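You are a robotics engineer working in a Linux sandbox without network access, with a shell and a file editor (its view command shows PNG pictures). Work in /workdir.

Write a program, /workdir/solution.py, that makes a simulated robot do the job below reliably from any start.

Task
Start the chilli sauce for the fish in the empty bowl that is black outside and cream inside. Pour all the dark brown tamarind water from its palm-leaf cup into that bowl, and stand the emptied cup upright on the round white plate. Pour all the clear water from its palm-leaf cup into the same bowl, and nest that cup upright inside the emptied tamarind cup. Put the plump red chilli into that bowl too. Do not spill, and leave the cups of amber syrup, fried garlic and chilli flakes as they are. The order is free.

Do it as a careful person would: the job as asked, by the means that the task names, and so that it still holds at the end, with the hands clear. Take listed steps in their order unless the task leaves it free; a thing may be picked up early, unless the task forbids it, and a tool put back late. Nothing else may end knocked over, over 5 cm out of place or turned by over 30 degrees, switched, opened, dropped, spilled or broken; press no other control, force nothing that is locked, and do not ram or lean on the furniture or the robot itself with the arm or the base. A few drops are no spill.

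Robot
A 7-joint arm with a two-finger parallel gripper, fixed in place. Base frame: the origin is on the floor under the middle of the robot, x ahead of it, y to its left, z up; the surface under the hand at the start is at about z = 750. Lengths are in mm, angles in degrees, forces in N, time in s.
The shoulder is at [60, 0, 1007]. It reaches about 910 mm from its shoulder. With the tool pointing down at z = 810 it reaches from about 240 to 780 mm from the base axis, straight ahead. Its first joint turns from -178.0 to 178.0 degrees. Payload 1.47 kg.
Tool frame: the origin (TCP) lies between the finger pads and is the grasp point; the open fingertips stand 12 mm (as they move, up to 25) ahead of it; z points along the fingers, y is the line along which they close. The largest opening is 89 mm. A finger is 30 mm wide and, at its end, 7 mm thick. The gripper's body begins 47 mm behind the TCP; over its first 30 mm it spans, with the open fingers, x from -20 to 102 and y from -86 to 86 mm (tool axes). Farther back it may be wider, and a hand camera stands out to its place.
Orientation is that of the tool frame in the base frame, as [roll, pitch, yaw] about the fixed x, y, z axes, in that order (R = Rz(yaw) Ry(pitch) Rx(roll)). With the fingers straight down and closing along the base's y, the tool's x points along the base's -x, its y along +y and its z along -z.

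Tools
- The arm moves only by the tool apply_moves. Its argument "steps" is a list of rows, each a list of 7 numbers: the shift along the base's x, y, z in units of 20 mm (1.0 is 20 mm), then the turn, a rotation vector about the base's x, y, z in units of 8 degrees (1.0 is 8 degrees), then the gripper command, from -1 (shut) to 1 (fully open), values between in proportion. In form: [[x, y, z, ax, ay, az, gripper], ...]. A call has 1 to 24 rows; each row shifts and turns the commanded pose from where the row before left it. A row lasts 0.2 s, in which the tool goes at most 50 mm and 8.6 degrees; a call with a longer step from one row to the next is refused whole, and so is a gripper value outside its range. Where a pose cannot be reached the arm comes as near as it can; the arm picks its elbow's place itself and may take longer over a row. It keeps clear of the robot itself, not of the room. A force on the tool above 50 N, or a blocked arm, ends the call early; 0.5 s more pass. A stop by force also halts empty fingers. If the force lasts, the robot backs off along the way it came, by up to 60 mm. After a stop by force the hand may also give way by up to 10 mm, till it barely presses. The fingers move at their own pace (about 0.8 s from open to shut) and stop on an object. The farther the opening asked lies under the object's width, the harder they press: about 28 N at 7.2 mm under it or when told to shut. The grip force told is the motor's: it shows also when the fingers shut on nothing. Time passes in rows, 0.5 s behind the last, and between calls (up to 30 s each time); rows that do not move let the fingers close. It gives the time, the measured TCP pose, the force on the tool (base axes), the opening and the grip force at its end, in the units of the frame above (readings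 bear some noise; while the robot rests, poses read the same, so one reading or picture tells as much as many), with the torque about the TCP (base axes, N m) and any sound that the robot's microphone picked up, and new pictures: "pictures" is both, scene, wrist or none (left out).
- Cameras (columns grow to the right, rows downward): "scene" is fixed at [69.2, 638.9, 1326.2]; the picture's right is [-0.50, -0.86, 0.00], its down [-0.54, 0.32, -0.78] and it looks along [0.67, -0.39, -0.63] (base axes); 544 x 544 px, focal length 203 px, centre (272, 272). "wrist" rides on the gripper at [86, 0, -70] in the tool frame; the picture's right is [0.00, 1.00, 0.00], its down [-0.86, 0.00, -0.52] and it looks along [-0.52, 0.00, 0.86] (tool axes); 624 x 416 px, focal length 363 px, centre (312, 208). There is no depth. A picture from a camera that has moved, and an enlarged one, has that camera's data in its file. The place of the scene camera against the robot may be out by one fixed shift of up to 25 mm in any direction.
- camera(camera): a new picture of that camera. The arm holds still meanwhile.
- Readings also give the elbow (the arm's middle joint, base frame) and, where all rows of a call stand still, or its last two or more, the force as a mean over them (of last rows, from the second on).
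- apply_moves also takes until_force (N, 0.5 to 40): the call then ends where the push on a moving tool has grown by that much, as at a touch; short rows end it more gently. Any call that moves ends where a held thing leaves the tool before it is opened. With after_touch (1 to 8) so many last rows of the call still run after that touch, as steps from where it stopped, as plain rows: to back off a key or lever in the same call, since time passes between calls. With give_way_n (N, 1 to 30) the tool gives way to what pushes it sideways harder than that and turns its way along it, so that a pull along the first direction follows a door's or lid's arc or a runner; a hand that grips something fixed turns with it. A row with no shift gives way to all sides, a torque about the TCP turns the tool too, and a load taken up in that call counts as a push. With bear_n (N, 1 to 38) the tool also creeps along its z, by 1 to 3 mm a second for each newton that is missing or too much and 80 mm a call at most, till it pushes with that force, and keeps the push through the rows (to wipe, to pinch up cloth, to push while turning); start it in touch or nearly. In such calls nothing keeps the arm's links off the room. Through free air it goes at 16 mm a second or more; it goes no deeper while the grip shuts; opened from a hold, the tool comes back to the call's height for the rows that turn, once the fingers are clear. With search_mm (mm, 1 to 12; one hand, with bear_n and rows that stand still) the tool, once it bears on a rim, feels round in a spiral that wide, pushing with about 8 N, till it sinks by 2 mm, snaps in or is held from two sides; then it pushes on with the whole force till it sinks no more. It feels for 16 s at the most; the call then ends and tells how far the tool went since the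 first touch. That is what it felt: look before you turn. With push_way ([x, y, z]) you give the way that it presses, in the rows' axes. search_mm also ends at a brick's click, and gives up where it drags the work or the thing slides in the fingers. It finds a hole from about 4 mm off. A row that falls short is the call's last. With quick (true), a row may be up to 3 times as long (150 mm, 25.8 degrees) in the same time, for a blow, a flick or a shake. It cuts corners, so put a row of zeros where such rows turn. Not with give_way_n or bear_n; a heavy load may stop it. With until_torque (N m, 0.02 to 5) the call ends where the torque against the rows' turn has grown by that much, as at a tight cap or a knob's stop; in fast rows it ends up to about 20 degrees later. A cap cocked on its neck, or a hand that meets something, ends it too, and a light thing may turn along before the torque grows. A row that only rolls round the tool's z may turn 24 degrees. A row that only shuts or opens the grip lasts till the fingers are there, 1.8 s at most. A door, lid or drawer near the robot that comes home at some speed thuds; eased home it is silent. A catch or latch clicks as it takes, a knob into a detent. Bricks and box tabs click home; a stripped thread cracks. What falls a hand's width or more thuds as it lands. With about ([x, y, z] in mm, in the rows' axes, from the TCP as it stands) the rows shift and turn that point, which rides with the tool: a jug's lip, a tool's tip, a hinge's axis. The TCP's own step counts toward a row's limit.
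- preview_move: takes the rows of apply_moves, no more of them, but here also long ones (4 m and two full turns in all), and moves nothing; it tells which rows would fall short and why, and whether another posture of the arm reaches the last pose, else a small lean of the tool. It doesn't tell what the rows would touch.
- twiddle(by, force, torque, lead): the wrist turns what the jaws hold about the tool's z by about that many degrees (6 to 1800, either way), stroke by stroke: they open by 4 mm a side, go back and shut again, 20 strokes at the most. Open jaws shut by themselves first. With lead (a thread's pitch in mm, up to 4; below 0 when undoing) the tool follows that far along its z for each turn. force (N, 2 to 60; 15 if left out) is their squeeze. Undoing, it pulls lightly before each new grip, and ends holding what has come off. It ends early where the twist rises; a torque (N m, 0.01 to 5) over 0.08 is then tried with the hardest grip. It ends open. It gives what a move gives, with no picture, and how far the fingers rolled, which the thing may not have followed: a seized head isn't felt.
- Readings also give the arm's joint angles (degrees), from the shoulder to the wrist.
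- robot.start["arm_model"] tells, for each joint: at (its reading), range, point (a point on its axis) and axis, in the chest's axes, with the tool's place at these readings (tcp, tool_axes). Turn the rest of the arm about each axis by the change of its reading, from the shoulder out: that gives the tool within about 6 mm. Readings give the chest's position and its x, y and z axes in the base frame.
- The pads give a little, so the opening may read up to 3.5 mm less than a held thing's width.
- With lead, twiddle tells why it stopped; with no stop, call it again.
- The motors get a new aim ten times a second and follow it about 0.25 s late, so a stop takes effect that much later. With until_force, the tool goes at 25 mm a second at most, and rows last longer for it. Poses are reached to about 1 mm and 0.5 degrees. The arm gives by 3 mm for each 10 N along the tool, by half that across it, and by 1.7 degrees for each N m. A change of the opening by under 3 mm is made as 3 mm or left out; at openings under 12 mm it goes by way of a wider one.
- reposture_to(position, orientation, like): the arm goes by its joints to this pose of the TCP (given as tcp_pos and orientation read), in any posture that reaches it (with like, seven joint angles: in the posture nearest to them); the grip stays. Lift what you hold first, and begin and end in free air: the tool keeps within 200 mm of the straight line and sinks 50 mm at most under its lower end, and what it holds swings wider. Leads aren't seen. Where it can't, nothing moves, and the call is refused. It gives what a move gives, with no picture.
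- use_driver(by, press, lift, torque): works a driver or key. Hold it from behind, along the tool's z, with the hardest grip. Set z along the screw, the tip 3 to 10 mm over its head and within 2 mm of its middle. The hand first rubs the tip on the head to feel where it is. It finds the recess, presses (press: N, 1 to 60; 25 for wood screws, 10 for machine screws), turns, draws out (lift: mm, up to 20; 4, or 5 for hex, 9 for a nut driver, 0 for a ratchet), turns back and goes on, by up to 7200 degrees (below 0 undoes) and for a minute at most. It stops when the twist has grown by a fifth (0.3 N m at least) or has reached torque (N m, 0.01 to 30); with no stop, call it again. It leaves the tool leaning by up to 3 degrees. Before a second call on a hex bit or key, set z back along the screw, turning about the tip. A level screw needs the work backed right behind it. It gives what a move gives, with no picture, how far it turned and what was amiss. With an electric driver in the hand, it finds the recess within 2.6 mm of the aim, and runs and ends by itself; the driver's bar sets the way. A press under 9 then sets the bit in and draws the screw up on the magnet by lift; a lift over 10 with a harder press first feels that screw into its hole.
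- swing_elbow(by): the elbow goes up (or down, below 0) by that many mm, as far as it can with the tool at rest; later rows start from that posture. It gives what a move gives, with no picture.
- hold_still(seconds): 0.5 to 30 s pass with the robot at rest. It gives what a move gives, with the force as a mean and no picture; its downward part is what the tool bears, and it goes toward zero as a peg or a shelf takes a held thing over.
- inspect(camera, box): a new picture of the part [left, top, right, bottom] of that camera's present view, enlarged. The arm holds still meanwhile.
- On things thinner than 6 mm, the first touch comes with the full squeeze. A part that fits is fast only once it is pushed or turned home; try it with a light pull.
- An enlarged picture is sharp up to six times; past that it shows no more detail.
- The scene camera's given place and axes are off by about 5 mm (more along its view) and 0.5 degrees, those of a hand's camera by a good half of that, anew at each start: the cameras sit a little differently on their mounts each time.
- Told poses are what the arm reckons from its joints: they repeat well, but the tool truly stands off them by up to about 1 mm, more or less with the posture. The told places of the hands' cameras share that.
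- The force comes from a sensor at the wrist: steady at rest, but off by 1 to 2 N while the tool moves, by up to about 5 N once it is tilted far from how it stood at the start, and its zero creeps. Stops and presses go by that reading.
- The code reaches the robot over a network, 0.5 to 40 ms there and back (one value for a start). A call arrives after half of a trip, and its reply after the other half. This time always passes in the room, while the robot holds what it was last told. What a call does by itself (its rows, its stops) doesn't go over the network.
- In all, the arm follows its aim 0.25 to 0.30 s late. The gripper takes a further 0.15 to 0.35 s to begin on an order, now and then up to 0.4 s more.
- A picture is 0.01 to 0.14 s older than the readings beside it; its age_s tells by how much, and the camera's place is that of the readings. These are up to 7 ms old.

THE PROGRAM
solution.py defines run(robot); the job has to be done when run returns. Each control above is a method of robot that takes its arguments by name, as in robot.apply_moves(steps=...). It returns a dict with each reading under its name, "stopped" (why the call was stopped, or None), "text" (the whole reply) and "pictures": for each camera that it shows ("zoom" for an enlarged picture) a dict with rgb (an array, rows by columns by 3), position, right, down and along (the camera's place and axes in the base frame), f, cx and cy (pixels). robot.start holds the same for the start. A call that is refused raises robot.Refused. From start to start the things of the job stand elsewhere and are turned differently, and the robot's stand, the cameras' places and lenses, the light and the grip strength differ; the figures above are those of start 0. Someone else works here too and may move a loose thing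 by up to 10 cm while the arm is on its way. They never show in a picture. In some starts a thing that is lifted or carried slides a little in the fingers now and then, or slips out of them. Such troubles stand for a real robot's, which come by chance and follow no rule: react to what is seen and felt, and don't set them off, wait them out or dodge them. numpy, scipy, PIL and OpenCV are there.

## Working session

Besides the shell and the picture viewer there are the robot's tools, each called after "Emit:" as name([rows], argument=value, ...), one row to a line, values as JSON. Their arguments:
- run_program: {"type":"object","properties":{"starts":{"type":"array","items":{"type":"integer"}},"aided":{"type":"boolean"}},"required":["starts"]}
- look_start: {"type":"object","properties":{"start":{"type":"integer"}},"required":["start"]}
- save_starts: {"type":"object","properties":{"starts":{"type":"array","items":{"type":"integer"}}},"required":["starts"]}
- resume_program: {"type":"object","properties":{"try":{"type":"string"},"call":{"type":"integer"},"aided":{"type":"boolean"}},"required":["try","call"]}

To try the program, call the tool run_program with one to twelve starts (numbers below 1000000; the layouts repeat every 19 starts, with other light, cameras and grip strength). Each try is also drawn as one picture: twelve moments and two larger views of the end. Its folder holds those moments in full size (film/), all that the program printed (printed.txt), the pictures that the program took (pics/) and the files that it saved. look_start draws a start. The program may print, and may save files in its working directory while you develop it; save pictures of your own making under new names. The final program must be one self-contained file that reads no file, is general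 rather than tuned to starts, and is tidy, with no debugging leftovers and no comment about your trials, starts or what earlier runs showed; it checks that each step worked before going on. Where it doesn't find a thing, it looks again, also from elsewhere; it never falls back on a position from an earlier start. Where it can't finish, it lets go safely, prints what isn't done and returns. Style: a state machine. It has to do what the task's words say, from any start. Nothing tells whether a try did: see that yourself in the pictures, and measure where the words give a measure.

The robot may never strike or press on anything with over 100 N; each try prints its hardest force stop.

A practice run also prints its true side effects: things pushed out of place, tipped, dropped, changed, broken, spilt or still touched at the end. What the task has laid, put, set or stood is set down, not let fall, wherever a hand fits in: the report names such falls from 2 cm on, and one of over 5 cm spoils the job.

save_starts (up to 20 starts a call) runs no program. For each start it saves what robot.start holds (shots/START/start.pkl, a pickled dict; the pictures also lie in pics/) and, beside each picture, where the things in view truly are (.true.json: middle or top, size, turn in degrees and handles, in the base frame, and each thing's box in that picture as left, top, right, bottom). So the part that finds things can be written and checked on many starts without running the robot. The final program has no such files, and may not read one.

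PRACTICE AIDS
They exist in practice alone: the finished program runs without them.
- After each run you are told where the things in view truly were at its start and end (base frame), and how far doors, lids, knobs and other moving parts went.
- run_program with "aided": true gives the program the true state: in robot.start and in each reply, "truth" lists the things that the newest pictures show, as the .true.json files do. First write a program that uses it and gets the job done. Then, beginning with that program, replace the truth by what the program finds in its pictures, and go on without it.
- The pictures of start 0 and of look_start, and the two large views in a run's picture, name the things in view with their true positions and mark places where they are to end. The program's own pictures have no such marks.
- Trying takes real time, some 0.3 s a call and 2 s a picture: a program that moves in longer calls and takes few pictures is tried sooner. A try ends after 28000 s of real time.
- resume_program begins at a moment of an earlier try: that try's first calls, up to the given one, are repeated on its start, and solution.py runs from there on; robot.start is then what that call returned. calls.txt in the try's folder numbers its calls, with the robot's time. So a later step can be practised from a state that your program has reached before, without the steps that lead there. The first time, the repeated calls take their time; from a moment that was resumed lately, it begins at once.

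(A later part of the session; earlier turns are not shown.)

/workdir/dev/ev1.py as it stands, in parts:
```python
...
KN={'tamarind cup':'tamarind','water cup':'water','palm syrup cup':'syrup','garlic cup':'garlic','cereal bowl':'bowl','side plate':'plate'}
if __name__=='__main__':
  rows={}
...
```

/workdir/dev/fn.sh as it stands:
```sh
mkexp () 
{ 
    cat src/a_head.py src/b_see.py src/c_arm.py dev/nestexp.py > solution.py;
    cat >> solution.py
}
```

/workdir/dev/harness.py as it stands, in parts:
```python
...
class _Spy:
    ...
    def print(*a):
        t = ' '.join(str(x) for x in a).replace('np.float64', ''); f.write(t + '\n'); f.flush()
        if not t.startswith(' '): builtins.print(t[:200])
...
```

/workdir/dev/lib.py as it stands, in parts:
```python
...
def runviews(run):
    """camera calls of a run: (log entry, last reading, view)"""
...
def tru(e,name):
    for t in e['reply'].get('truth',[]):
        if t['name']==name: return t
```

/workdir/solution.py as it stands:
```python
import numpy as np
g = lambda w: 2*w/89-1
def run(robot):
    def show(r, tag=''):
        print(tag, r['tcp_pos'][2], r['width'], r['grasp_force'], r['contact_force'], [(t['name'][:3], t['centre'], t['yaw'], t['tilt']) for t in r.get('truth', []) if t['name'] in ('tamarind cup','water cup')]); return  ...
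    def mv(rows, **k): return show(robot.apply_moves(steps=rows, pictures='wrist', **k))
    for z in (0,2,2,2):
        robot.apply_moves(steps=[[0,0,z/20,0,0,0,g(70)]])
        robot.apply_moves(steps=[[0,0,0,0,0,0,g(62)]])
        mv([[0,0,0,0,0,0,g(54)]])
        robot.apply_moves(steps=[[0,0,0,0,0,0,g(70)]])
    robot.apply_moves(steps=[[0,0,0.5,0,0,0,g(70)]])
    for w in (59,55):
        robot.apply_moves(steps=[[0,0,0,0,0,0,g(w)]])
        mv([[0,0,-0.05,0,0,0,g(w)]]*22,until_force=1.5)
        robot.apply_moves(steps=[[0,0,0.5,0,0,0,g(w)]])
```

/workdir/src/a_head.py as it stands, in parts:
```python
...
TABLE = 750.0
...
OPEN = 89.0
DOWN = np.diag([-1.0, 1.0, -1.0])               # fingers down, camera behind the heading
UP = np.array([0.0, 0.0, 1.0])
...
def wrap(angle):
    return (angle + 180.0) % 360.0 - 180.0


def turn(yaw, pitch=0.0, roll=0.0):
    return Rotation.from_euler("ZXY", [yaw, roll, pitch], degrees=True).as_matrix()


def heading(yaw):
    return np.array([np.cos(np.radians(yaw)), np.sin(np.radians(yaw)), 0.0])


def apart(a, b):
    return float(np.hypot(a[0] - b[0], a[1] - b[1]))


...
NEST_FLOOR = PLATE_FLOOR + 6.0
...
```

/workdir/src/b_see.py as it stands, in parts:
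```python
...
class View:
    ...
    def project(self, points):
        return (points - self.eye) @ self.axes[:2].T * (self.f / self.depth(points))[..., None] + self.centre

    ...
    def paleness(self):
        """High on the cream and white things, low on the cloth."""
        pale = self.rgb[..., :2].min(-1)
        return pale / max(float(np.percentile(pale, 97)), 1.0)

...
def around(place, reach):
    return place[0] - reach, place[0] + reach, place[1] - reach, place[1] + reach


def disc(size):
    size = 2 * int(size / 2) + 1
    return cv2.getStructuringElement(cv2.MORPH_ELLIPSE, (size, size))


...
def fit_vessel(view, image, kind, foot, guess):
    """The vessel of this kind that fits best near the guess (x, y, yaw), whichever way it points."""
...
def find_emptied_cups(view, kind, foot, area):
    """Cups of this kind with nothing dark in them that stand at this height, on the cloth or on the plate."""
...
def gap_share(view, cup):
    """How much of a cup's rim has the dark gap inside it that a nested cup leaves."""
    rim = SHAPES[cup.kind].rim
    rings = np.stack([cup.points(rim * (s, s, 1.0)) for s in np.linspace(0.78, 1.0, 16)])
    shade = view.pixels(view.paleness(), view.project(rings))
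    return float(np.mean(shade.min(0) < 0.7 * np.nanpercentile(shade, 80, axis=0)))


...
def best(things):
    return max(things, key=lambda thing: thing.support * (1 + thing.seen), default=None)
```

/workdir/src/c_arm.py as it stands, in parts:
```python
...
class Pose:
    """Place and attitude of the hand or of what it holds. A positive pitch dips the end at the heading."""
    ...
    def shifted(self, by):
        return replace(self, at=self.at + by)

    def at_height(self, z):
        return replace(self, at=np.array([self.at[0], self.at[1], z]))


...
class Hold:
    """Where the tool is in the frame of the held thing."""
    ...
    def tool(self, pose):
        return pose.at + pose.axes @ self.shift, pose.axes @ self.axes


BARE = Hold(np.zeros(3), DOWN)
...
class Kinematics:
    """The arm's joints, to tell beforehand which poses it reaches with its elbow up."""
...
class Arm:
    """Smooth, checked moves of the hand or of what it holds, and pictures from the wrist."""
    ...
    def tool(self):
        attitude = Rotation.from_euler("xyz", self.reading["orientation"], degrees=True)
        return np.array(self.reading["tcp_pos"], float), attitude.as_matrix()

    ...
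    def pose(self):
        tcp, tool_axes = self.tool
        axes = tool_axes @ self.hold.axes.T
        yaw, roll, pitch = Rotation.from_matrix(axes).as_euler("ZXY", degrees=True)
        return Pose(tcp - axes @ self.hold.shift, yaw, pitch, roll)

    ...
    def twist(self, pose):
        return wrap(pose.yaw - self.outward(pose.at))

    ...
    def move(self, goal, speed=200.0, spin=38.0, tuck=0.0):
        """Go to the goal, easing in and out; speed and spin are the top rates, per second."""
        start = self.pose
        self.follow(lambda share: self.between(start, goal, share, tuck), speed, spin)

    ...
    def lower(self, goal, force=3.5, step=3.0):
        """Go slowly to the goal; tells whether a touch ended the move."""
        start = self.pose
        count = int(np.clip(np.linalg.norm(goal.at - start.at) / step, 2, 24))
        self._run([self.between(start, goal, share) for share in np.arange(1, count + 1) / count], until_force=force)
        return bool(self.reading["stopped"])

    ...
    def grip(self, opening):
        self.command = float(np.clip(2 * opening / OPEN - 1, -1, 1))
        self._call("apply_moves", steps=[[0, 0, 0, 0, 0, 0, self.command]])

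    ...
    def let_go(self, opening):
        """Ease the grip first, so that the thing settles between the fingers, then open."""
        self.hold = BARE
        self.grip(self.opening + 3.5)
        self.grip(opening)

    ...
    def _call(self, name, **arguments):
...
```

```bash
cd /workdir && cat > dev/nestexp.py <<'EOF'
def run(robot):
    rng=np.random.default_rng(SEED)
    class R2:
        Refused=robot.Refused; start=robot.start
        def __getattr__(s,n): return getattr(robot,n)
    Kinematics.__init__=lambda s,st: setattr(s,'shoulder',np.array([60.,0,1007]))
    r0=robot.hold_still(seconds=0.5); R2.start=r0
    arm=Arm(R2())
    def truth():
        arm._call('camera',camera='wrist')
        d={t['name']:t for t in arm.reading['truth']}
        return d.get('tamarind cup'),d.get('water cup')
    f=open('trials.txt','w'); res=[]
    arm.grip(80); arm.move(arm.pose.shifted(UP*25))
    T,W=truth(); home=np.array([*W['centre'][:2],TABLE]); hyaw=arm.pose.yaw
    T0=T
    def near(y,ref): return y+(0 if abs(wrap(y-ref))<90 else 180)
    for k in range(N):
        T,W=truth()
        if W is None or W['tilt']>8: break
        P=strategy(k,rng)
        foot=np.array([*W['centre'][:2],TABLE])
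        yaw=near(W['yaw'],hyaw); flip=yaw-W['yaw']
        roll=P['roll']
        try:
            e=heading(yaw)*rng.normal(0,1.5)+heading(yaw+90)*rng.normal(0,1.0)
            g=Pose(foot+e+UP*(P['h']-abs(roll)*0.45),yaw+rng.normal(0,1.5),P.get('pitch',0),roll)
            arm.move(g.shifted(UP*20)); arm.move(g,speed=50)
            arm.grip(65); arm.grip(45)
            if arm.reading['grasp_force']<5: res.append('m'); arm.grip(80); arm.move(arm.pose.shifted(UP*25)); continue
            arm.hold=Hold(np.array([0,0,P['h']]),DOWN)
            arm.move(Pose(foot+UP*60,yaw),speed=80)
            y=T0['yaw']+flip
            if abs(arm.twist(Pose(np.array(T0['centre']),y)))>150: y+=180
            arm.move(Pose(np.array([*T0['centre'][:2],NEST_FLOOR+50]),y),speed=150,spin=40)
            T,W=truth(); T0=T
            y=near(T['yaw'],y)+rng.normal(0,1.5)
            e=heading(y)*rng.normal(0,1.5)+heading(y+90)*rng.normal(0,1.2)
            at=np.array([*T['centre'][:2],NEST_FLOOR])+e
            arm.move(Pose(at+UP*25,y),speed=80)
            touched=arm.lower(Pose(at+UP*P['stop'],y),force=P['force'],step=P['step'])
            z0=arm.tool[0][2]
            if touched and P['back']: arm.move(arm.pose.shifted(UP*P['back']),speed=30)
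            z1=arm.tool[0][2]; T1,W1=truth()
            arm.hold=BARE
            for o in P['open']: arm.grip(min(arm.opening+o,OPEN))
            T,W=truth()
            print(k,P['name'],'roll %.0f'%roll,touched,round(z0,1),round(z1,1),W1['centre'][2],W1['tilt'],'->',W['centre'][2],W['tilt'],T['tilt'],'shift',round(apart(T['centre'],T1['centre'])),file=f,flush=True)
            res.append(P['name']+str(W['tilt']))
            if W['tilt']>12 or T['tilt']>8: break
            arm.move(Pose(np.array([*W['centre'][:2],807.3]),near(W['yaw'],y)),speed=50)
            arm.grip(65); arm.grip(45)
            if arm.reading['grasp_force']<5: res.append('M'); break
            arm.hold=Hold(np.array([0,0,45.5]),DOWN)
            arm.move(arm.pose.shifted(UP*50),speed=80)
            arm.move(Pose(home+UP*60,hyaw),speed=150,spin=40); arm.move(Pose(home+UP*15,hyaw))
            arm.lower(Pose(home-UP*3,hyaw),force=2.5); arm.move(arm.pose.shifted(UP*1.0))
            arm.let_go(80)
        except Setback as s:
            res.append('!'+str(s)[:30]); break
    print(len(res),*res)
EOF
. dev/fn.sh; mkexp <<'EOF'
SEED=1; N=24
def strategy(k,rng):
    base=dict(roll=float(rng.uniform(-8,8)),stop=-5,force=2.5,step=3.0,back=1.5,open=(3.5,16))
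    return [dict(base,name='A',h=46),dict(base,name='B',h=44),dict(base,name='C',h=41)][k%3]
EOF
```

```text
(no output)
```

Emit:
resume_program(try="012_start15", call=114, aided=true)

```text
start 15: the program ran to its end; ended at 207 s after 22 calls; force stops 0; side effects: none; picture: runs/019_start15/film.png
truly, at the start (base frame, mm): tamarind cup middle [633.0, 312.0, 772.0], turned -104.0 degrees; cereal bowl middle [479.0, 3.0, 784.0], turned 106.0 degrees; side plate middle [311.0, 399.0, 760.0], turned 117.0 degrees; water cup middle [496.0, 272.0, 774.0], turned -84.0 degrees; plump red chilli middle [314.0, -289.0, 759.0], turned -107.0 degrees
truly, at the end (base frame, mm): tamarind cup middle [309.0, 407.0, 778.0], turned -10.0 degrees; cereal bowl middle [479.0, 3.0, 784.0], turned 106.0 degrees; side plate middle [311.0, 399.0, 760.0], turned 117.0 degrees; water cup middle [282.0, 470.0, 24.0], turned -121.0 degrees; garlic cup middle [625.0, 420.0, 770.0], turned 28.0 degrees; fish sauce bottle middle [637.0, 571.0, 895.0], turned -90.0 degrees; cap middle [637.0, 571.0, 1034.0], turned -90.0 degrees
2 A0 M
```

```bash
cd /workdir && cat runs/019_start15/trials.txt; tail -12 runs/019_start15/calls.txt | cut -c1-220; ls runs/019_start15/pics runs/019_start15/film
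```

```text
0 A roll 0 True 808.2 810.1 788.0 1 -> 24.0 0 0 shift 10
125 192.8 s apply_moves
126 192.8 s camera
127 194.3 s apply_moves
128 196.9 s apply_moves
129 198.3 s apply_moves
130 198.3 s camera
131 199.5 s apply_moves
132 200.8 s apply_moves
133 200.8 s camera
134 204.4 s apply_moves
135 205.6 s apply_moves
136 206.9 s apply_moves
runs/019_start15/film:
00_175s.png
01_175s.png
02_185s.png
03_185s.png
04_185s.png
05_185s.png
06_197s.png
07_197s.png
08_197s.png
09_197s.png
10_207s.png
11_207s.png

runs/019_start15/pics:
144_wrist.json
144_wrist.png
145_wrist.json
145_wrist.png
153_wrist.json
153_wrist.png
158_wrist.json
158_wrist.png
161_wrist.json
161_wrist.png
```

```bash
cd /workdir && python3 -c "
import cv2,numpy as np
a=[cv2.imread(f'runs/019_start15/pics/{n}_wrist.png') for n in (153,158,161)]
a=[cv2.resize(x[100:416,150:480],None,fx=1.6,fy=1.6,interpolation=cv2.INTER_CUBIC) for x in a]
cv2.imwrite('/tmp/a.png',np.hstack(a))"
```

```text
(no output)
```

View /tmp/a.png

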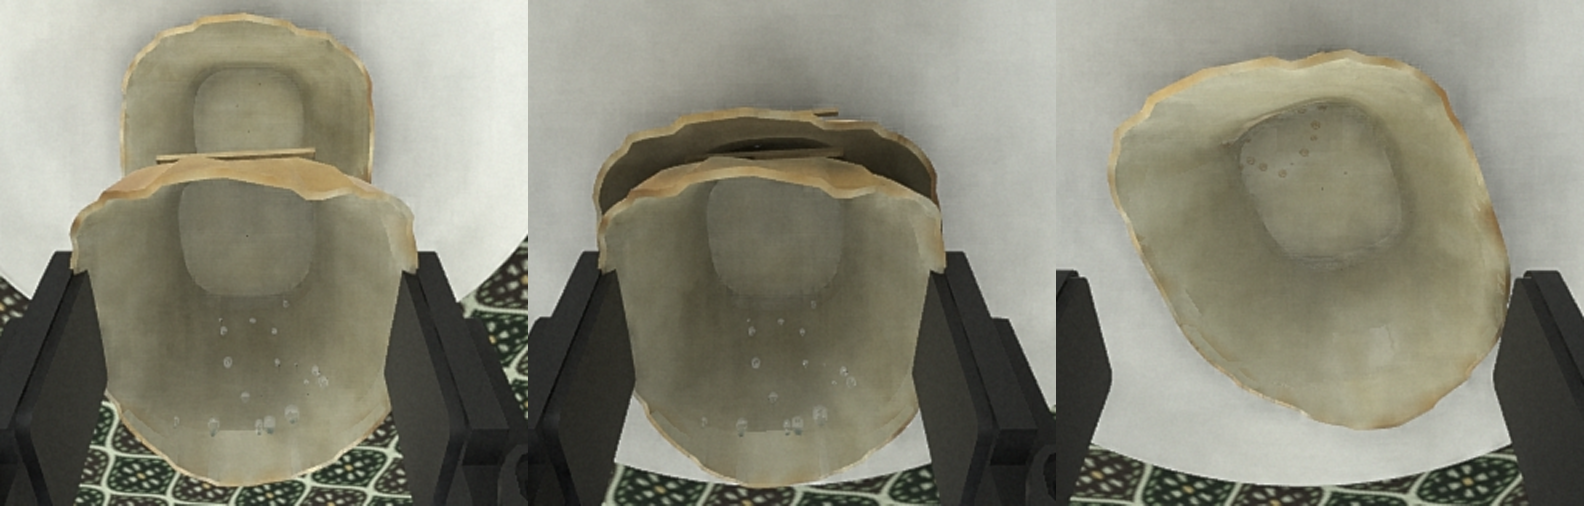

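```bash
cd /workdir && cat > dev/expbase.py <<'EOF'
def setup(robot):
    class R2:
        Refused=robot.Refused; start=robot.start
        def __getattr__(s,n): return getattr(robot,n)
    Kinematics.__init__=lambda s,st: setattr(s,'shoulder',np.array([60.,0,1007]))
    r0=robot.hold_still(seconds=0.5); R2.start=r0
    arm=Arm(R2())
    def truth():
        arm._call('camera',camera='wrist')
        d={t['name']:t for t in arm.reading['truth']}
        return d.get('tamarind cup'),d.get('water cup')
    return arm,truth
def near(y,ref): return y+(0 if abs(wrap(y-ref))<90 else 180)
EOF
cat >> dev/fn.sh <<'EOF'
mkx () { cat src/a_head.py src/b_see.py src/c_arm.py dev/expbase.py > solution.py; cat >> solution.py; }
EOF
. dev/fn.sh; mkx <<'EOF'
def run(robot):
    arm,truth=setup(robot); rng=np.random.default_rng(0)
    arm.grip(80); res=[]
    for k in range(30):
        T,W=truth()
        if W is None or W['tilt']>8: break
        h=[46,46,38][k%3]; drop=[2,6,6][k%3]
        foot=np.array([*W['centre'][:2],TABLE]); yaw=near(W['yaw'],arm.pose.yaw)
        arm.move(Pose(foot+UP*h,yaw),speed=50)
        arm.grip(65); arm.grip(45)
        if arm.reading['grasp_force']<5: res.append('m'); break
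        arm.move(arm.pose.shifted(UP*drop))
        T,W0=truth()
        arm.let_go(79)
        T,W=truth()
        res.append('%d/%d:%d,%d,%d'%(h,drop,apart(W['centre'],W0['centre']),wrap(W['yaw']-W0['yaw']),W['tilt']))
    print(*res)
EOF
```

```text
(no output)
```

Emit:
resume_program(try="012_start15", call=114, aided=true)

```text
start 15: the program ran to its end; ended at 416 s after 272 calls; force stops 0; side effects: none; picture: runs/020_start15/film.png
truly, at the start (base frame, mm): tamarind cup middle [633.0, 312.0, 772.0], turned -104.0 degrees; cereal bowl middle [479.0, 3.0, 784.0], turned 106.0 degrees; side plate middle [311.0, 399.0, 760.0], turned 117.0 degrees; water cup middle [496.0, 272.0, 774.0], turned -84.0 degrees; plump red chilli middle [314.0, -289.0, 759.0], turned -107.0 degrees
truly, at the end (base frame, mm): tamarind cup middle [313.0, 399.0, 778.0], turned -32.0 degrees; cereal bowl middle [479.0, 3.0, 784.0], turned 106.0 degrees; side plate middle [311.0, 399.0, 760.0], turned 117.0 degrees; water cup middle [348.0, 201.0, 774.0], turned -148.0 degrees; garlic cup middle [625.0, 420.0, 770.0], turned 28.0 degrees; palm syrup cup middle [662.0, 4.0, 770.0], turned -110.0 degrees; small banana leaf middle [772.0, 305.0, 771.0], its own corners [[714.0, 397.0, 775.0], [714.0, 220.0, 774.0], [828.0, 215.0, 770.0], [838.0, 391.0, 770.0]], 100% lying open
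46/2:1,0,0 46/6:1,0,0 38/6:1,0,0 46/2:1,0,0 46/6:1,0,0 38/6:1,-1,0 46/2:1,0,0 46/6:2,-1,0 38/6:1,0,0 46/2:1,0,0 46/6:2,-1,0 38/6:2,0,0 46/2:1,0,0 46/6:3,-1,0 38/6:1,0,0 46/2:1,0,0 46/6:2,0,0 38/6:2,-1,0 46/2:1,1,0 46/6:1,-1,0 38/6:1,1,0 46/2:1,0,0 46/6:1,0,0 38/6:2,-1,0 46/2:1,0,0 46/6:2,0,0 38/6:1,0,0 46/2:1,0,0 46/6:1,0,0 38/6:1,0,0
```

```bash
cd /workdir && cat > dev/nest2.py <<'EOF'
def run(robot):
    arm,truth=setup(robot); rng=np.random.default_rng(SEED)
    f=open('trials.txt','w'); res=[]
    T,W=truth()
    foot=np.array([*W['centre'][:2],TABLE]); yaw=near(W['yaw'],arm.pose.yaw); flip=yaw-W['yaw']+REV
    arm.move(Pose(foot+UP*H,yaw),speed=50); arm.grip(65); arm.grip(45)
    hold=arm.hold=Hold(np.array([0,0,H]),DOWN)
    arm.move(Pose(foot+UP*60,yaw),speed=80)
    y=T['yaw']+flip
    if abs(arm.twist(Pose(np.array(T['centre']),y)))>155: y+=180; print('other way')
    arm.move(Pose(np.array([*T['centre'][:2],NEST_FLOOR+50]),y),speed=150,spin=40)
    for k in range(N):
        P=strategy(k,rng)
        T,W=truth()
        y=arm.pose.yaw+wrap(near(T['yaw'],W['yaw'])-W['yaw'])+P['dyaw']
        e=heading(y)*P['dx']+heading(y+90)*P['dy']
        off=(np.array(T['centre'])-W['centre'])*(1,1,0)
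        at=arm.pose.at_height(NEST_FLOOR).at+off+e
        arm.move(Pose(at+UP*20,y,P.get('pitch',0),P.get('roll',0)),speed=80)
        touched=arm.lower(arm.pose.at_height(NEST_FLOOR+P['stop']),force=P['force'],step=P['step'])
        z0=arm.tool[0][2]
        if touched and P['back']: arm.move(arm.pose.shifted(UP*P['back']),speed=30)
        z1=arm.tool[0][2]; T1,W1=truth()
        arm.hold=BARE
        for o in P['open']: arm.grip(min(arm.opening+o,OPEN))
        T2,W2=truth()
        d=np.array(W1['centre'])-T1['centre']
        print(k,P['name'],'%.1f %.1f %.1f'%(P['dx'],P['dy'],P['dyaw']),touched,round(z0,1),round(z1,1),'off',round(d@heading(y)),round(d@heading(y+90)),W1['centre'][2],W1['tilt'],T1['tilt'],'->',W2 and (W2['centre'][2],W2['tilt'],round(apart(W2['centre'],W1['centre']))),T2['tilt'],round(apart(T2['centre'],T1['centre'])),file=f,flush=True)
        res.append(P['name']+str(W2 and W2['tilt']))
        if W2 is None or W2['tilt']>6 or T2['tilt']>4 or W2['centre'][2]<780: res.append('FAIL'); break
        arm.move(Pose(np.array([*W2['centre'][:2],REGRIP]),arm.pose.yaw+wrap(W2['yaw']-W1['yaw'])),speed=50)
        arm.grip(63); arm.grip(57); arm.grip(45)
        if arm.reading['grasp_force']<5: res.append('M'); break
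        arm.hold=hold
        arm.move(arm.pose.shifted(UP*30),speed=80)
    print(len(res),*res)
EOF
cat >> dev/fn.sh <<'EOF'
mkn () { cat src/a_head.py src/b_see.py src/c_arm.py dev/expbase.py dev/nest2.py > solution.py; cat >> solution.py; }
EOF
. dev/fn.sh; mkn <<'EOF'
SEED=1; N=40; H=46; REV=0; REGRIP=807.9
def strategy(k,rng):
    return dict(name='',dx=rng.normal(0,1.2),dy=rng.normal(0,1.0),dyaw=rng.normal(0,1.2),stop=-4,force=2.5,step=3.0,back=0,open=(3.5,8))
EOF
```

```text
(no output)
```

Emit:
resume_program(try="012_start15", call=114, aided=true)

```text
start 15: the program ran to its end; ended at 566 s after 366 calls; force stops 0; side effects: none; picture: runs/021_start15/film.png
truly, at the start (base frame, mm): tamarind cup middle [633.0, 312.0, 772.0], turned -104.0 degrees; cereal bowl middle [479.0, 3.0, 784.0], turned 106.0 degrees; side plate middle [311.0, 399.0, 760.0], turned 117.0 degrees; water cup middle [496.0, 272.0, 774.0], turned -84.0 degrees; plump red chilli middle [314.0, -289.0, 759.0], turned -107.0 degrees
truly, at the end (base frame, mm): tamarind cup middle [342.0, 399.0, 778.0], turned -37.0 degrees; cereal bowl middle [479.0, 3.0, 784.0], turned 106.0 degrees; side plate middle [311.0, 399.0, 760.0], turned 117.0 degrees; water cup middle [341.0, 398.0, 786.0], turned -38.0 degrees; garlic cup middle [625.0, 420.0, 770.0], turned 28.0 degrees; fish sauce bottle middle [637.0, 571.0, 895.0], turned -90.0 degrees; cap middle [637.0, 571.0, 1034.0], turned -90.0 degrees; small banana leaf middle [772.0, 305.0, 771.0], its own corners [[714.0, 397.0, 775.0], [714.0, 220.0, 774.0], [828.0, 215.0, 770.0], [838.0, 391.0, 770.0]], 100% lying open
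31 0 0 1 2 2 3 3 3 2 2 4 2 2 1 2 2 2 2 1 2 2 2 2 2 2 2 2 3 4 4 M
```

```bash
cd /workdir && cat runs/021_start15/trials.txt
```

```text
0  0.4 0.8 0.4 True 807.7 807.7 off -1 -1 786.0 1 0 -> (786.0, 0, 0) 0 0
1  -1.6 0.9 0.5 True 808.3 808.3 off 0 0 786.0 0 0 -> (786.0, 0, 1) 0 1
2  -0.6 0.6 0.4 True 808.1 808.1 off 0 0 786.0 1 0 -> (786.0, 1, 0) 0 0
3  0.4 0.0 0.7 True 808.4 808.4 off 0 0 786.0 1 0 -> (786.0, 2, 0) 0 1
4  -0.9 -0.2 -0.6 True 808.6 808.6 off 0 0 786.0 2 0 -> (786.0, 2, 0) 0 0
5  0.7 0.0 -0.4 True 807.4 807.4 off -1 1 786.0 3 0 -> (786.0, 3, 0) 0 1
6  -0.9 -0.3 0.0 True 808.7 808.7 off -1 1 786.0 3 0 -> (786.0, 3, 1) 0 0
7  -0.3 1.3 1.2 True 808.1 808.1 off -1 0 786.0 2 0 -> (786.0, 3, 0) 0 0
8  -3.3 -1.9 -0.2 True 808.2 808.2 off 0 0 786.0 2 0 -> (786.0, 2, 0) 0 0
9  -0.5 0.2 0.3 True 808.3 808.3 off -1 0 786.0 2 0 -> (786.0, 2, 0) 0 0
10  2.5 -1.1 -0.5 True 810.1 810.1 off -1 0 787.0 3 0 -> (786.0, 4, 2) 0 1
11  2.5 0.6 0.8 True 809.0 809.0 off -1 -1 787.0 4 0 -> (786.0, 2, 0) 0 0
12  -0.6 -1.6 0.2 True 808.5 808.5 off 0 0 786.0 2 0 -> (786.0, 2, 1) 0 1
13  0.1 -1.2 -0.8 True 808.6 808.6 off -1 1 786.0 2 0 -> (786.0, 1, 1) 0 0
14  -0.1 -0.9 -0.1 True 807.6 807.6 off 0 0 786.0 2 0 -> (786.0, 2, 1) 0 1
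15  0.1 0.0 -0.6 True 807.8 807.8 off 0 0 786.0 2 0 -> (786.0, 2, 1) 0 1
16  0.7 0.9 0.4 True 807.8 807.8 off -1 1 786.0 2 0 -> (786.0, 2, 1) 0 0
17  -1.0 0.7 -0.6 True 808.1 808.1 off 0 0 786.0 2 0 -> (786.0, 2, 1) 0 0
18  1.1 -1.1 1.1 True 807.9 807.9 off -1 1 786.0 2 0 -> (786.0, 1, 0) 0 0
19  -0.0 -1.2 -0.4 True 808.0 808.0 off -1 -1 786.0 2 0 -> (786.0, 2, 0) 0 0
20  0.1 0.3 -1.2 True 808.3 808.3 off 0 0 786.0 2 0 -> (786.0, 2, 0) 0 0
21  -1.3 0.2 -0.6 True 807.6 807.6 off 0 0 786.0 2 0 -> (786.0, 2, 0) 0 1
22  0.3 0.8 -2.0 True 808.0 808.0 off 0 0 786.0 2 0 -> (786.0, 2, 1) 0 1
23  0.3 1.2 -0.4 True 807.8 807.8 off 0 0 786.0 2 0 -> (786.0, 2, 0) 0 0
24  -1.0 0.8 0.3 True 807.9 807.9 off -1 -1 786.0 2 0 -> (786.0, 2, 0) 0 0
25  1.1 -0.3 -1.8 True 808.1 808.1 off 0 0 786.0 2 0 -> (786.0, 2, 0) 0 0
26  -0.1 -0.4 0.9 True 808.4 808.4 off -1 -1 786.0 2 0 -> (786.0, 2, 1) 0 0
27  0.2 -1.6 -1.4 True 808.7 808.7 off -1 -1 786.0 3 0 -> (786.0, 3, 0) 0 0
28  1.1 0.7 -0.8 True 807.9 807.9 off 0 0 786.0 3 0 -> (786.0, 4, 2) 0 0
29  -0.0 0.4 0.6 True 808.0 808.0 off -1 -1 786.0 4 0 -> (786.0, 4, 1) 0 1
```

```bash
cd /workdir && cat dev/dist.py; python3 dev/dist.py runs/010_* runs/011_* runs/012_* 2>&1 | cut -c1-200
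```

```text
exec(open('/workdir/dev/lib.py').read())
N={'tamarind':'tamarind cup','water':'water cup','chilli':'plump red chilli'}
for run in sys.argv[1:]:
    out=[]; lastpos={}; ref=None; handled=None
    for e,l,mk in runviews(run):
        for t in e['reply'].get('truth',[]):
            if 'centre' not in t or 'yaw' not in t or not any(k in t['name'] for k in ('cup','cereal','side plate','plump','bottle')) or (t['name'].startswith('plump') and e['item']!='chilli'): continue
            n=t['name']; c=np.array(t['centre'])
            if e['held'] and n==N[e['item']]:
                R=Rotation.from_euler('xyz',l['orientation'],degrees=True).as_matrix()
                d=R.T@(c-l['tcp_pos']); rel=t['tilt']-np.degrees(np.arccos(-R[2,2])); ax=R@e['hold'][1].T; rel=t['tilt']-np.degrees(np.arccos(min(1,ax[2,2])))
                if ref is not None and ref[0]==n and (np.linalg.norm(d-ref[1])>2.6 or abs(rel-ref[2])>3.5): out.append(f"  slide {e['n']} {e['state']} {n[:5]} {(d-ref[1]).round(0)} tilt {rel:.0f} w {l['width']}")
                ref=(n,d,rel); lastpos.pop(n,None); continue
            if n in lastpos and (np.linalg.norm(c-lastpos[n][0])>4.5 or t['tilt']>5>=lastpos[n][3]): out.append(f"  moved {lastpos[n][1]}..{e['n']} {e['state']} {n[:8]} {lastpos[n][0]} -> {c} yaw {lastpos[n][2]}->{t['yaw']} tilt {t['tilt']}")
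            lastpos[n]=(c,e['n'],t['yaw'],t['tilt'])
        if not e['held']: ref=None
    print(run); print(*out,sep='\n',end='\n' if out else '')
/workdir/dev/dist.py:11: RuntimeWarning: invalid value encountered in arccos
  d=R.T@(c-l['tcp_pos']); rel=t['tilt']-np.degrees(np.arccos(-R[2,2])); ax=R@e['hold'][1].T; rel=t['tilt']-np.degrees(np.arccos(min(1,ax[2,2])))
runs/010_start0
  moved 11..14 pick plump re [ 558. -192.  759.] -> [ 526. -259.  759.] yaw -154.0->-140.0 tilt 0
runs/010_start1
runs/010_start12
runs/010_start2
runs/011_start10
runs/011_start11
  slide 25 lay_chilli plump [-1.  1.  0.] tilt 4 w 20.1
  slide 50 pour tamar [-0. -1.  0.] tilt 7 w 63.2
  slide 58 pour tamar [ 0. -1. -1.] tilt 0 w 62.9
  slide 60 pour tamar [0. 0. 0.] tilt 11 w 62.9
runs/011_start2
  moved 120..122 pick water cu [483.  25. 774.] -> [506. -21. 774.] yaw 3.0->3.0 tilt 0
  moved 122..124 pick water cu [506. -21. 774.] -> [516. -41. 774.] yaw 3.0->3.0 tilt 0
runs/011_start3
  slide 93 pour water [ 0. -1. -1.] tilt 5 w 58.4
  slide 101 pour water [-0.  0.  0.] tilt -0 w 58.4
  slide 103 pour water [-1. -1. -0.] tilt 5 w 58.4
  slide 128 pick water [ 1.  0. -1.] tilt 4 w 58.8
  slide 131 nest water [ 0. -0. -1.] tilt 9 w 58.4
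runs/011_start4
  moved 14..27 pick plump re [543.  34. 759.] -> [526. 114. 759.] yaw -108.0->-116.0 tilt 0
runs/011_start5
  slide 25 lay_chilli plump [-1.  0.  1.] tilt 3 w 19.9
  slide 62 stand tamar [ 0.  0. -2.] tilt 5 w 63.6
  slide 90 pick water [0. 1. 7.] tilt 5 w 58.8
  slide 100 pour water [-0.  1. -1.] tilt -3 w 58.4
  slide 102 pour water [-0. -0.  1.] tilt 8 w 58.4
runs/011_start6
runs/011_start7
runs/011_start8
  slide 27 lay_chilli plump [-0.  0. -0.] tilt 6 w 20.1
runs/011_start9
  slide 103 pour water [-0.  0. -0.] tilt 6 w 58.4
  slide 108 park water [-1. -1. -3.] tilt 21 w 54.8
runs/012_start11
  slide 25 lay_chilli plump [-1.  1. -1.] tilt 4 w 19.7
  slide 56 pour tamar [-1.  0. -2.] tilt 9 w 62.9
  slide 58 pour tamar [-0.  1. -1.] tilt 1 w 62.9
  slide 62 stand tamar [-1.  0.  1.] tilt 25 w 57.1
  slide 66 stand tamar [-0. -0. -1.] tilt 9 w 57.1
  slide 105 park water [-1.  1. -2.] tilt 7 w 58.5
  slide 127 nest water [ 0.  0. -3.] tilt 4 w 58.8
runs/012_start13
  moved 120..122 pick water cu [481. 401. 774.] -> [454. 348. 774.] yaw -136.0->-137.0 tilt 0
runs/012_start14
  moved 11..14 pick plump re [ 590. -156.  759.] -> [ 632. -122.  759.] yaw 123.0->112.0 tilt 0
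  slide 103 park water [-1. -0. -2.] tilt 5 w 58.4
runs/012_start15
runs/012_start16
  slide 60 stand tamar [ 1.  1. -2.] tilt 5 w 63.6
runs/012_start17
  slide 48 pour tamar [ 0. -1. -0.] tilt 5 w 63.5
  slide 54 pour tamar [-0. -0. -1.] tilt 0 w 63.5
  slide 56 pour tamar [ 0. -0.  1.] tilt 5 w 63.5
  slide 87 pour water [-0. -0. -2.] tilt 8 w 58.0
  slide 91 pour water [1. 1. 0.] tilt 2 w 58.0
  slide 125 nest water [-0. -1. -3.] tilt 5 w 58.9
runs/012_start18
runs/012_start3
  slide 25 lay_chilli plump [ 0. -0.  1.] tilt 8 w 19.6
  slide 48 pour tamar [ 1.  1. -0.] tilt 5 w 63.6
  slide 54 pour tamar [-0.  0. -1.] tilt -0 w 63.6
  slide 56 pour tamar [-1.  0.  1.] tilt 5 w 63.6
  slide 98 park water [-1. -1. -4.] tilt 11 w 57.6
  slide 103 park water [ 0.  0. -0.] tilt 1 w 57.6
runs/012_start5
  slide 48 pour tamar [-0.  1. -0.] tilt 5 w 63.6
  slide 54 pour tamar [-0. -0. -0.] tilt -0 w 63.6
  slide 56 pour tamar [ 1. -1.  0.] tilt 6 w 63.6
  slide 59 stand tamar [ 0.  1. -1.] tilt 13 w 61.9
  slide 63 stand tamar [0. 0. 0.] tilt 2 w 61.9
runs/012_start9
  slide 56 pour tamar [-0. -1. -2.] tilt 5 w 63.6
  slide 121 nest water [-0.  0. -2.] tilt 5 w 58.9
```

```bash
cd /workdir && cat > dev/nestpics.py <<'EOF'
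exec(open('/workdir/dev/lib.py').read())
def nestviews(run):
    V=runviews(run); out=[]
    idx=[i for i,(e,l,mk) in enumerate(V) if e['state']=='nest' and e['held']]
    if not idx: return []
    return [V[i] for i in [idx[0]-1]+idx]
if __name__=='__main__':
    rows=[]
    for run in sys.argv[1:]:
        row=[]
        N=nestviews(run)
        for e,l,mk in N[:5]:
            v=mk(); im=cv2.imread(v.file)[150:416,170:455].copy(); t=tru(e,'water cup')
            cv2.putText(im,f"{e['n']} t{t['tilt']}",(2,14),0,0.5,(0,0,255),1); row.append(im)
        while len(row)<5: row.append(row[0]*0)
        rows.append(np.hstack(row))
    cv2.imwrite('/tmp/a.png',np.vstack(rows))
EOF
python3 dev/nestpics.py runs/012_start9 runs/012_start17 runs/012_start5
```

```text
(no output)
```

View /tmp/a.png

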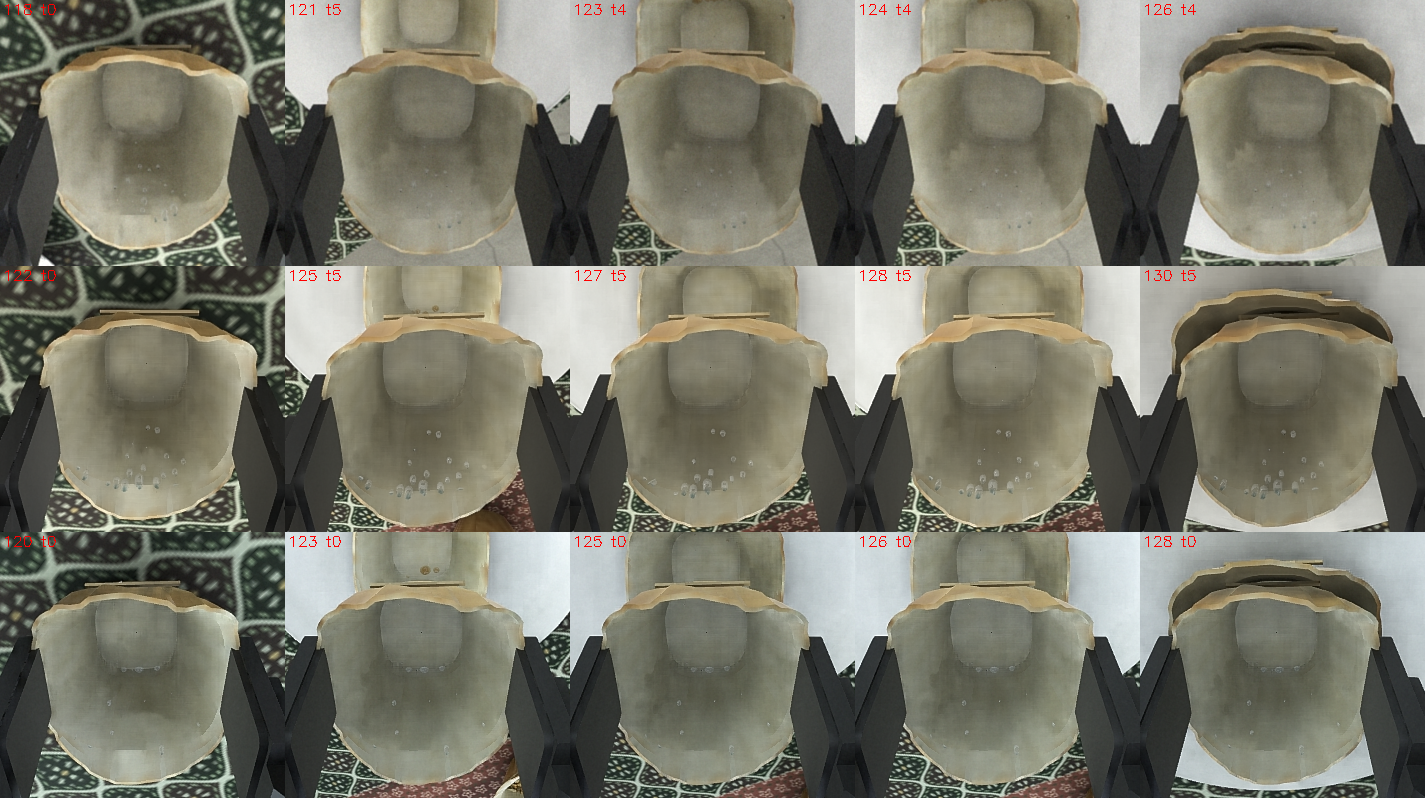

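```bash
cd /workdir && cat > dev/slid.py <<'EOF'
__name__='x'; exec(open('/workdir/dev/nestpics.py').read())
def pose_of(e,l):
    tcp=np.array(l['tcp_pos']); R=Rotation.from_euler('xyz',l['orientation'],degrees=True).as_matrix()
    ax=R@e['hold'][1].T; return tcp-ax@e['hold'][0],ax
def feats(v,mode):
    im=np.log(v.rgb[...,1]+10) if mode==0 else np.log((v.rgb[...,0]+10)/(v.rgb[...,2]+10))
    return cv2.GaussianBlur(im,(0,0),1.0)-cv2.GaussianBlur(im,(0,0),3.0)
def shift(v0,v1,pts,mode):
    mask=cv2.fillConvexPoly(np.zeros_like(v0.hidden),cv2.convexHull(v0.project(pts).round().astype(np.int32)),1)
    mask=cv2.erode(mask&(1-v0.hidden),disc(9))[12:-12,12:-12]
    a,b=feats(v0,mode),feats(v1,mode)
    m=cv2.matchTemplate(b,a[12:-12,12:-12],cv2.TM_CCORR_NORMED,mask=mask.astype(np.float32))
    u,w=np.unravel_index(m.argmax(),m.shape)
    return '%d,%d %.2f'%(u-12,w-12,m[12,12])
for run in sys.argv[1:]:
    N=nestviews(run)
    if len(N)<4: continue
    e,l,mk=N[0]; v0=mk(); at,ax=pose_of(e,l)
    pts=(SHAPES['water'].rim*(0.95,0.9,1)@turn(e['flip']).T)@ax.T+at
    e1,l1,mk=N[-3] ; v1=mk()
    print(run[5:],int(e['flip']),'tilt',tru(e,'water cup')['tilt'],tru(e1,'water cup')['tilt'],'|',shift(v0,v1,pts,0),'|',shift(v0,v1,pts,1),'| touch',N[-1][1]['tcp_pos'][2],'grip',l['tcp_pos'][2])
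EOF
python3 dev/slid.py runs/010_* runs/011_* runs/012_*
```

```text
010_start0 0 tilt 0 0 | 0,0 0.66 | -1,0 0.65 | touch 809.4 grip 888.6
010_start1 0 tilt 0 0 | 0,0 0.68 | 0,0 0.83 | touch 807.8 grip 888.3
010_start12 0 tilt 0 0 | 0,0 0.52 | 0,0 0.75 | touch 808.1 grip 887.9
011_start10 180 tilt 1 0 | 0,0 0.68 | 0,0 0.71 | touch 808.3 grip 888.5
011_start11 180 tilt 0 0 | 0,0 0.80 | 0,0 0.86 | touch 807.2 grip 887.2
011_start2 180 tilt 0 0 | 0,0 0.71 | 0,0 0.81 | touch 807.7 grip 888.0
011_start3 180 tilt 4 9 | 3,2 0.09 | 3,1 0.14 | touch 807.5 grip 888.3
011_start4 180 tilt 0 0 | 0,0 0.78 | 0,0 0.82 | touch 808.5 grip 888.1
011_start5 0 tilt 1 0 | 0,0 0.63 | 0,0 0.75 | touch 807.5 grip 888.0
011_start6 0 tilt 0 0 | 0,0 0.58 | 0,0 0.82 | touch 807.3 grip 887.0
011_start7 0 tilt 0 0 | 0,0 0.67 | 0,0 0.87 | touch 808.2 grip 888.8
011_start8 180 tilt 0 0 | 0,0 0.63 | 0,0 0.50 | touch 808.1 grip 888.5
011_start9 0 tilt 0 0 | 0,0 0.55 | 0,0 0.57 | touch 808.1 grip 888.4
012_start11 180 tilt 0 4 | 3,3 0.08 | 3,3 0.23 | touch 807.0 grip 796.0
012_start13 0 tilt 0 0 | 0,0 0.70 | 0,0 0.86 | touch 807.9 grip 795.8
012_start14 180 tilt 0 0 | 0,0 0.69 | 0,0 0.67 | touch 808.1 grip 796.2
012_start15 0 tilt 0 0 | 0,0 0.65 | 0,0 0.81 | touch 808.1 grip 795.4
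012_start16 0 tilt 0 0 | 0,0 0.59 | 0,0 0.82 | touch 809.6 grip 796.8
012_start17 0 tilt 0 5 | 5,-3 -0.03 | 4,-3 0.15 | touch 806.8 grip 796.4
012_start18 180 tilt 0 0 | 0,0 0.70 | 0,0 0.76 | touch 808.2 grip 796.6
012_start3 180 tilt 0 1 | 0,0 0.65 | 0,0 0.54 | touch 807.5 grip 796.1
012_start5 0 tilt 0 0 | 0,0 0.55 | 0,0 0.79 | touch 808.0 grip 796.2
012_start9 0 tilt 0 4 | 8,3 -0.03 | 6,1 -0.04 | touch 806.9 grip 796.1
```

```bash
cd /workdir && cat >> dev/slid.py <<'EOF'
EOF
sed -i 's/e1,l1,mk=N\[-3\] ; v1=mk()/e1,l1,mk=N[-1] ; v1=mk()/' dev/slid.py; python3 dev/slid.py runs/010_* runs/011_* runs/012_* | awk '{printf "%s %s %s %s; ", $1,$5,$7,$8} END{print ""}'
cat > dev/nestchk.py <<'EOF'
exec(open('/workdir/dev/lib.py').read())
ims=[]
for run in sys.argv[1:]:
    V=runviews(run)
    e,l,mk=[x for x in V if x[0]['state']=='check'][-1]
    v=mk(); T=tru(e,'tamarind cup'); W=tru(e,'water cup')
    cup=best(find_emptied_cups(v,'tamarind',PLATE_FLOOR,around(np.array(T['centre']),50)))
    o=[]
    for im in (v.paleness(),):
        w=fit_vessel(v,im,'water',NEST_FLOOR,(*cup.at[:2],cup.yaw))
        o.append('%.2f d%.1f y%d'%(w.support,apart(w.at,cup.at),wrap(w.yaw-W['yaw'])))
    print(run[5:],W['tilt'],'%.2f %.2f'%(cup.support,gap_share(v,cup)),*o,end=' | ')
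    u=v.project(np.array(T['centre'])).astype(int)
    im=cv2.imread(v.file); im=cv2.copyMakeBorder(im,90,90,90,90,0)[u[1]:u[1]+180,u[0]:u[0]+180]; ims.append(im)
while len(ims)%8: ims.append(ims[0]*0)
cv2.imwrite('/tmp/a.png',np.vstack([np.hstack(ims[i:i+8]) for i in range(0,len(ims),8)]))
EOF
python3 dev/nestchk.py runs/011_* runs/012_*
```

```text
010_start0 3 -4,0 0.06; 010_start1 0 0,0 0.61; 010_start12 1 0,0 0.43; 011_start10 0 0,0 0.71; 011_start11 0 0,0 0.65; 011_start2 1 0,0 0.64; 011_start3 12 5,-1 -0.05; 011_start4 0 0,0 0.74; 011_start5 1 0,0 0.54; 011_start6 1 0,0 0.67; 011_start7 0 0,0 0.57; 011_start8 1 0,0 0.61; 011_start9 0 0,0 0.49; 012_start11 4 3,4 0.08; 012_start13 3 -5,0 0.06; 012_start14 0 0,0 0.69; 012_start15 0 0,0 0.61; 012_start16 0 0,0 0.60; 012_start17 5 5,-3 -0.04; 012_start18 0 0,0 0.70; 012_start3 1 0,0 0.64; 012_start5 0 0,0 0.55; 012_start9 4 8,3 -0.07; Traceback (most recent call last):
  File "/workdir/dev/nestchk.py", line 10, in <module>
    w=fit_vessel(v,im,'water',NEST_FLOOR,(*cup.at[:2],cup.yaw))
                                           ^^^^^^
AttributeError: 'NoneType' object has no attribute 'at'
```

View /tmp/a.png

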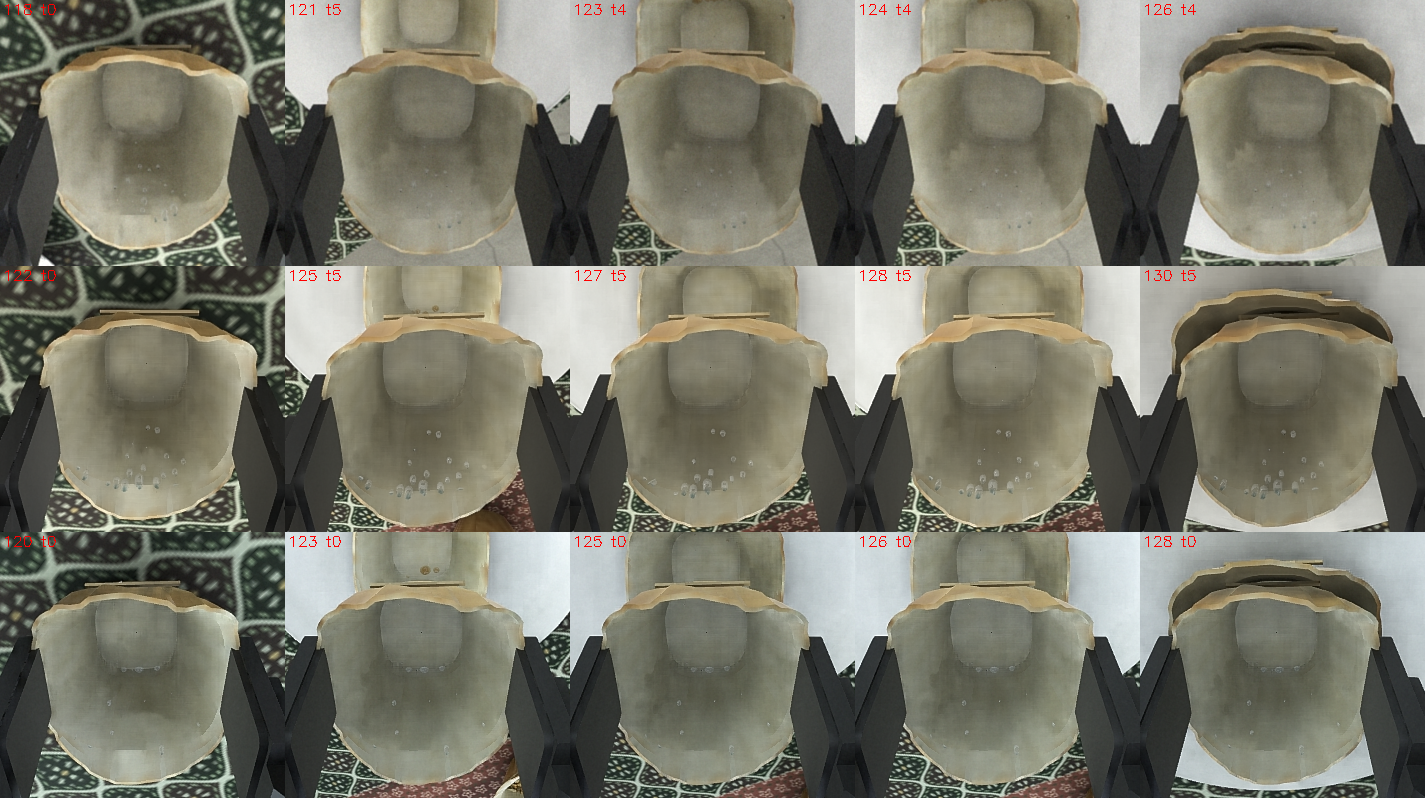

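```bash
cd /workdir && python3 - <<'EOF'
s=open('dev/nestchk.py').read()
s=s.replace("""    e,l,mk=[x for x in V if x[0]['state']=='check'][-1]
    v=mk(); T=tru(e,'tamarind cup'); W=tru(e,'water cup')
    cup=best(find_emptied_cups(v,'tamarind',PLATE_FLOOR,around(np.array(T['centre']),50)))
""","""    for e,l,mk in [x for x in V if x[0]['state']=='check'][::-1]:
        v=mk(); T=tru(e,'tamarind cup'); W=tru(e,'water cup')
        if T is None: continue
        cup=best(find_emptied_cups(v,'tamarind',PLATE_FLOOR,around(np.array(T['centre']),50)))
        if cup: break
""")
open('dev/nestchk.py','w').write(s)
EOF
python3 dev/nestchk.py runs/011_* runs/012_*
```

```text
Traceback (most recent call last):
  File "/workdir/dev/nestchk.py", line 12, in <module>
    w=fit_vessel(v,im,'water',NEST_FLOOR,(*cup.at[:2],cup.yaw))
                                           ^^^^^^
AttributeError: 'NoneType' object has no attribute 'at'
```

View /tmp/a.png

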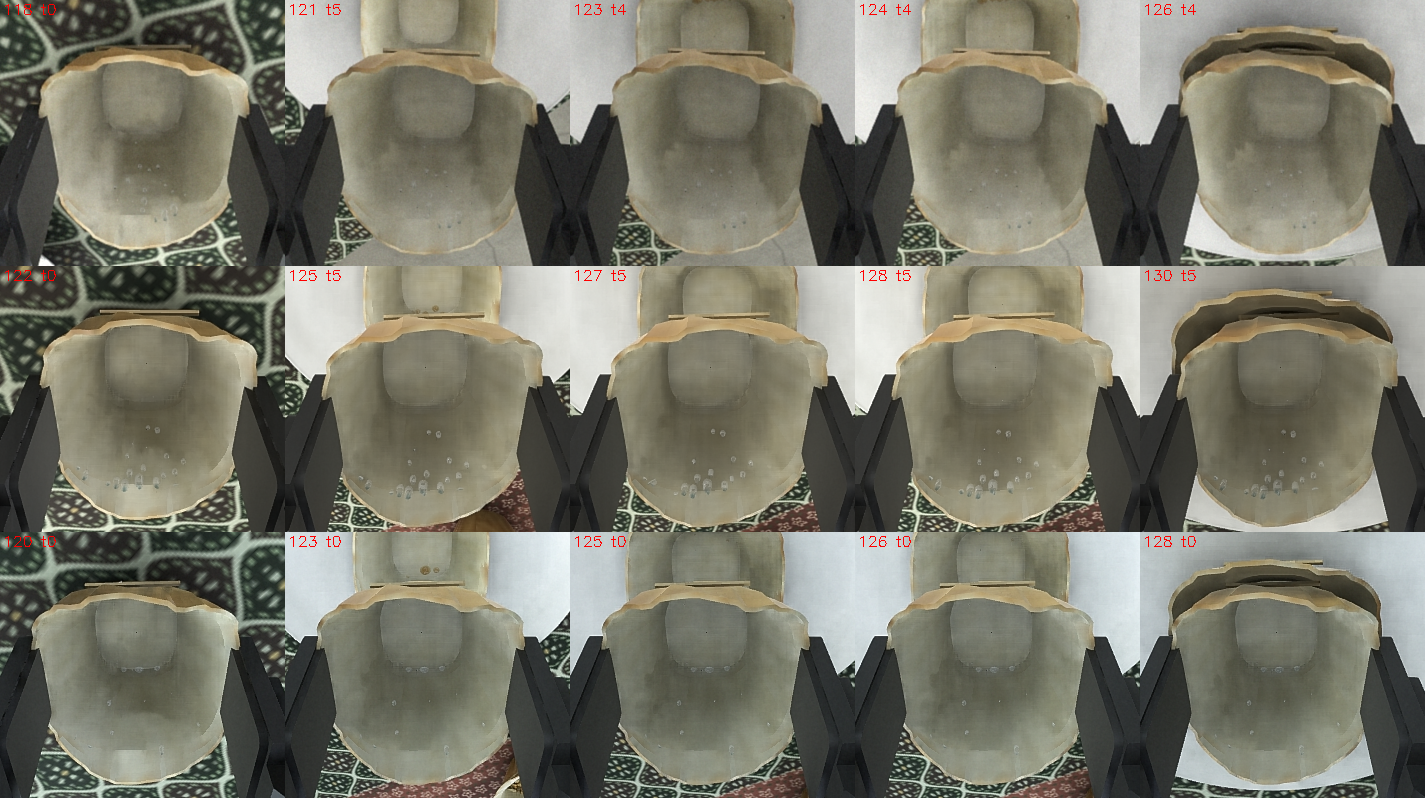

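```bash
cd /workdir && python3 dev/nestchk.py runs/012_*
```

```text
012_start11 4 0.96 0.47 0.84 d0.5 y-1 | 012_start13 4 0.95 0.51 0.56 d2.4 y-174 | 012_start14 1 0.84 0.65 0.72 d0.6 y-2 | 012_start15 3 0.88 0.53 0.60 d2.7 y-175 | 012_start16 4 0.96 0.58 0.84 d0.5 y-1 | 012_start17 4 0.92 0.53 0.72 d0.8 y0 | 012_start18 1 0.92 0.54 0.75 d0.3 y-1 | 012_start3 1 0.95 0.42 0.81 d0.1 y0 | 012_start5 0 0.94 0.68 0.84 d0.1 y-1 | 012_start9 43 0.87 0.51 0.40 d4.6 y-179 | 
```

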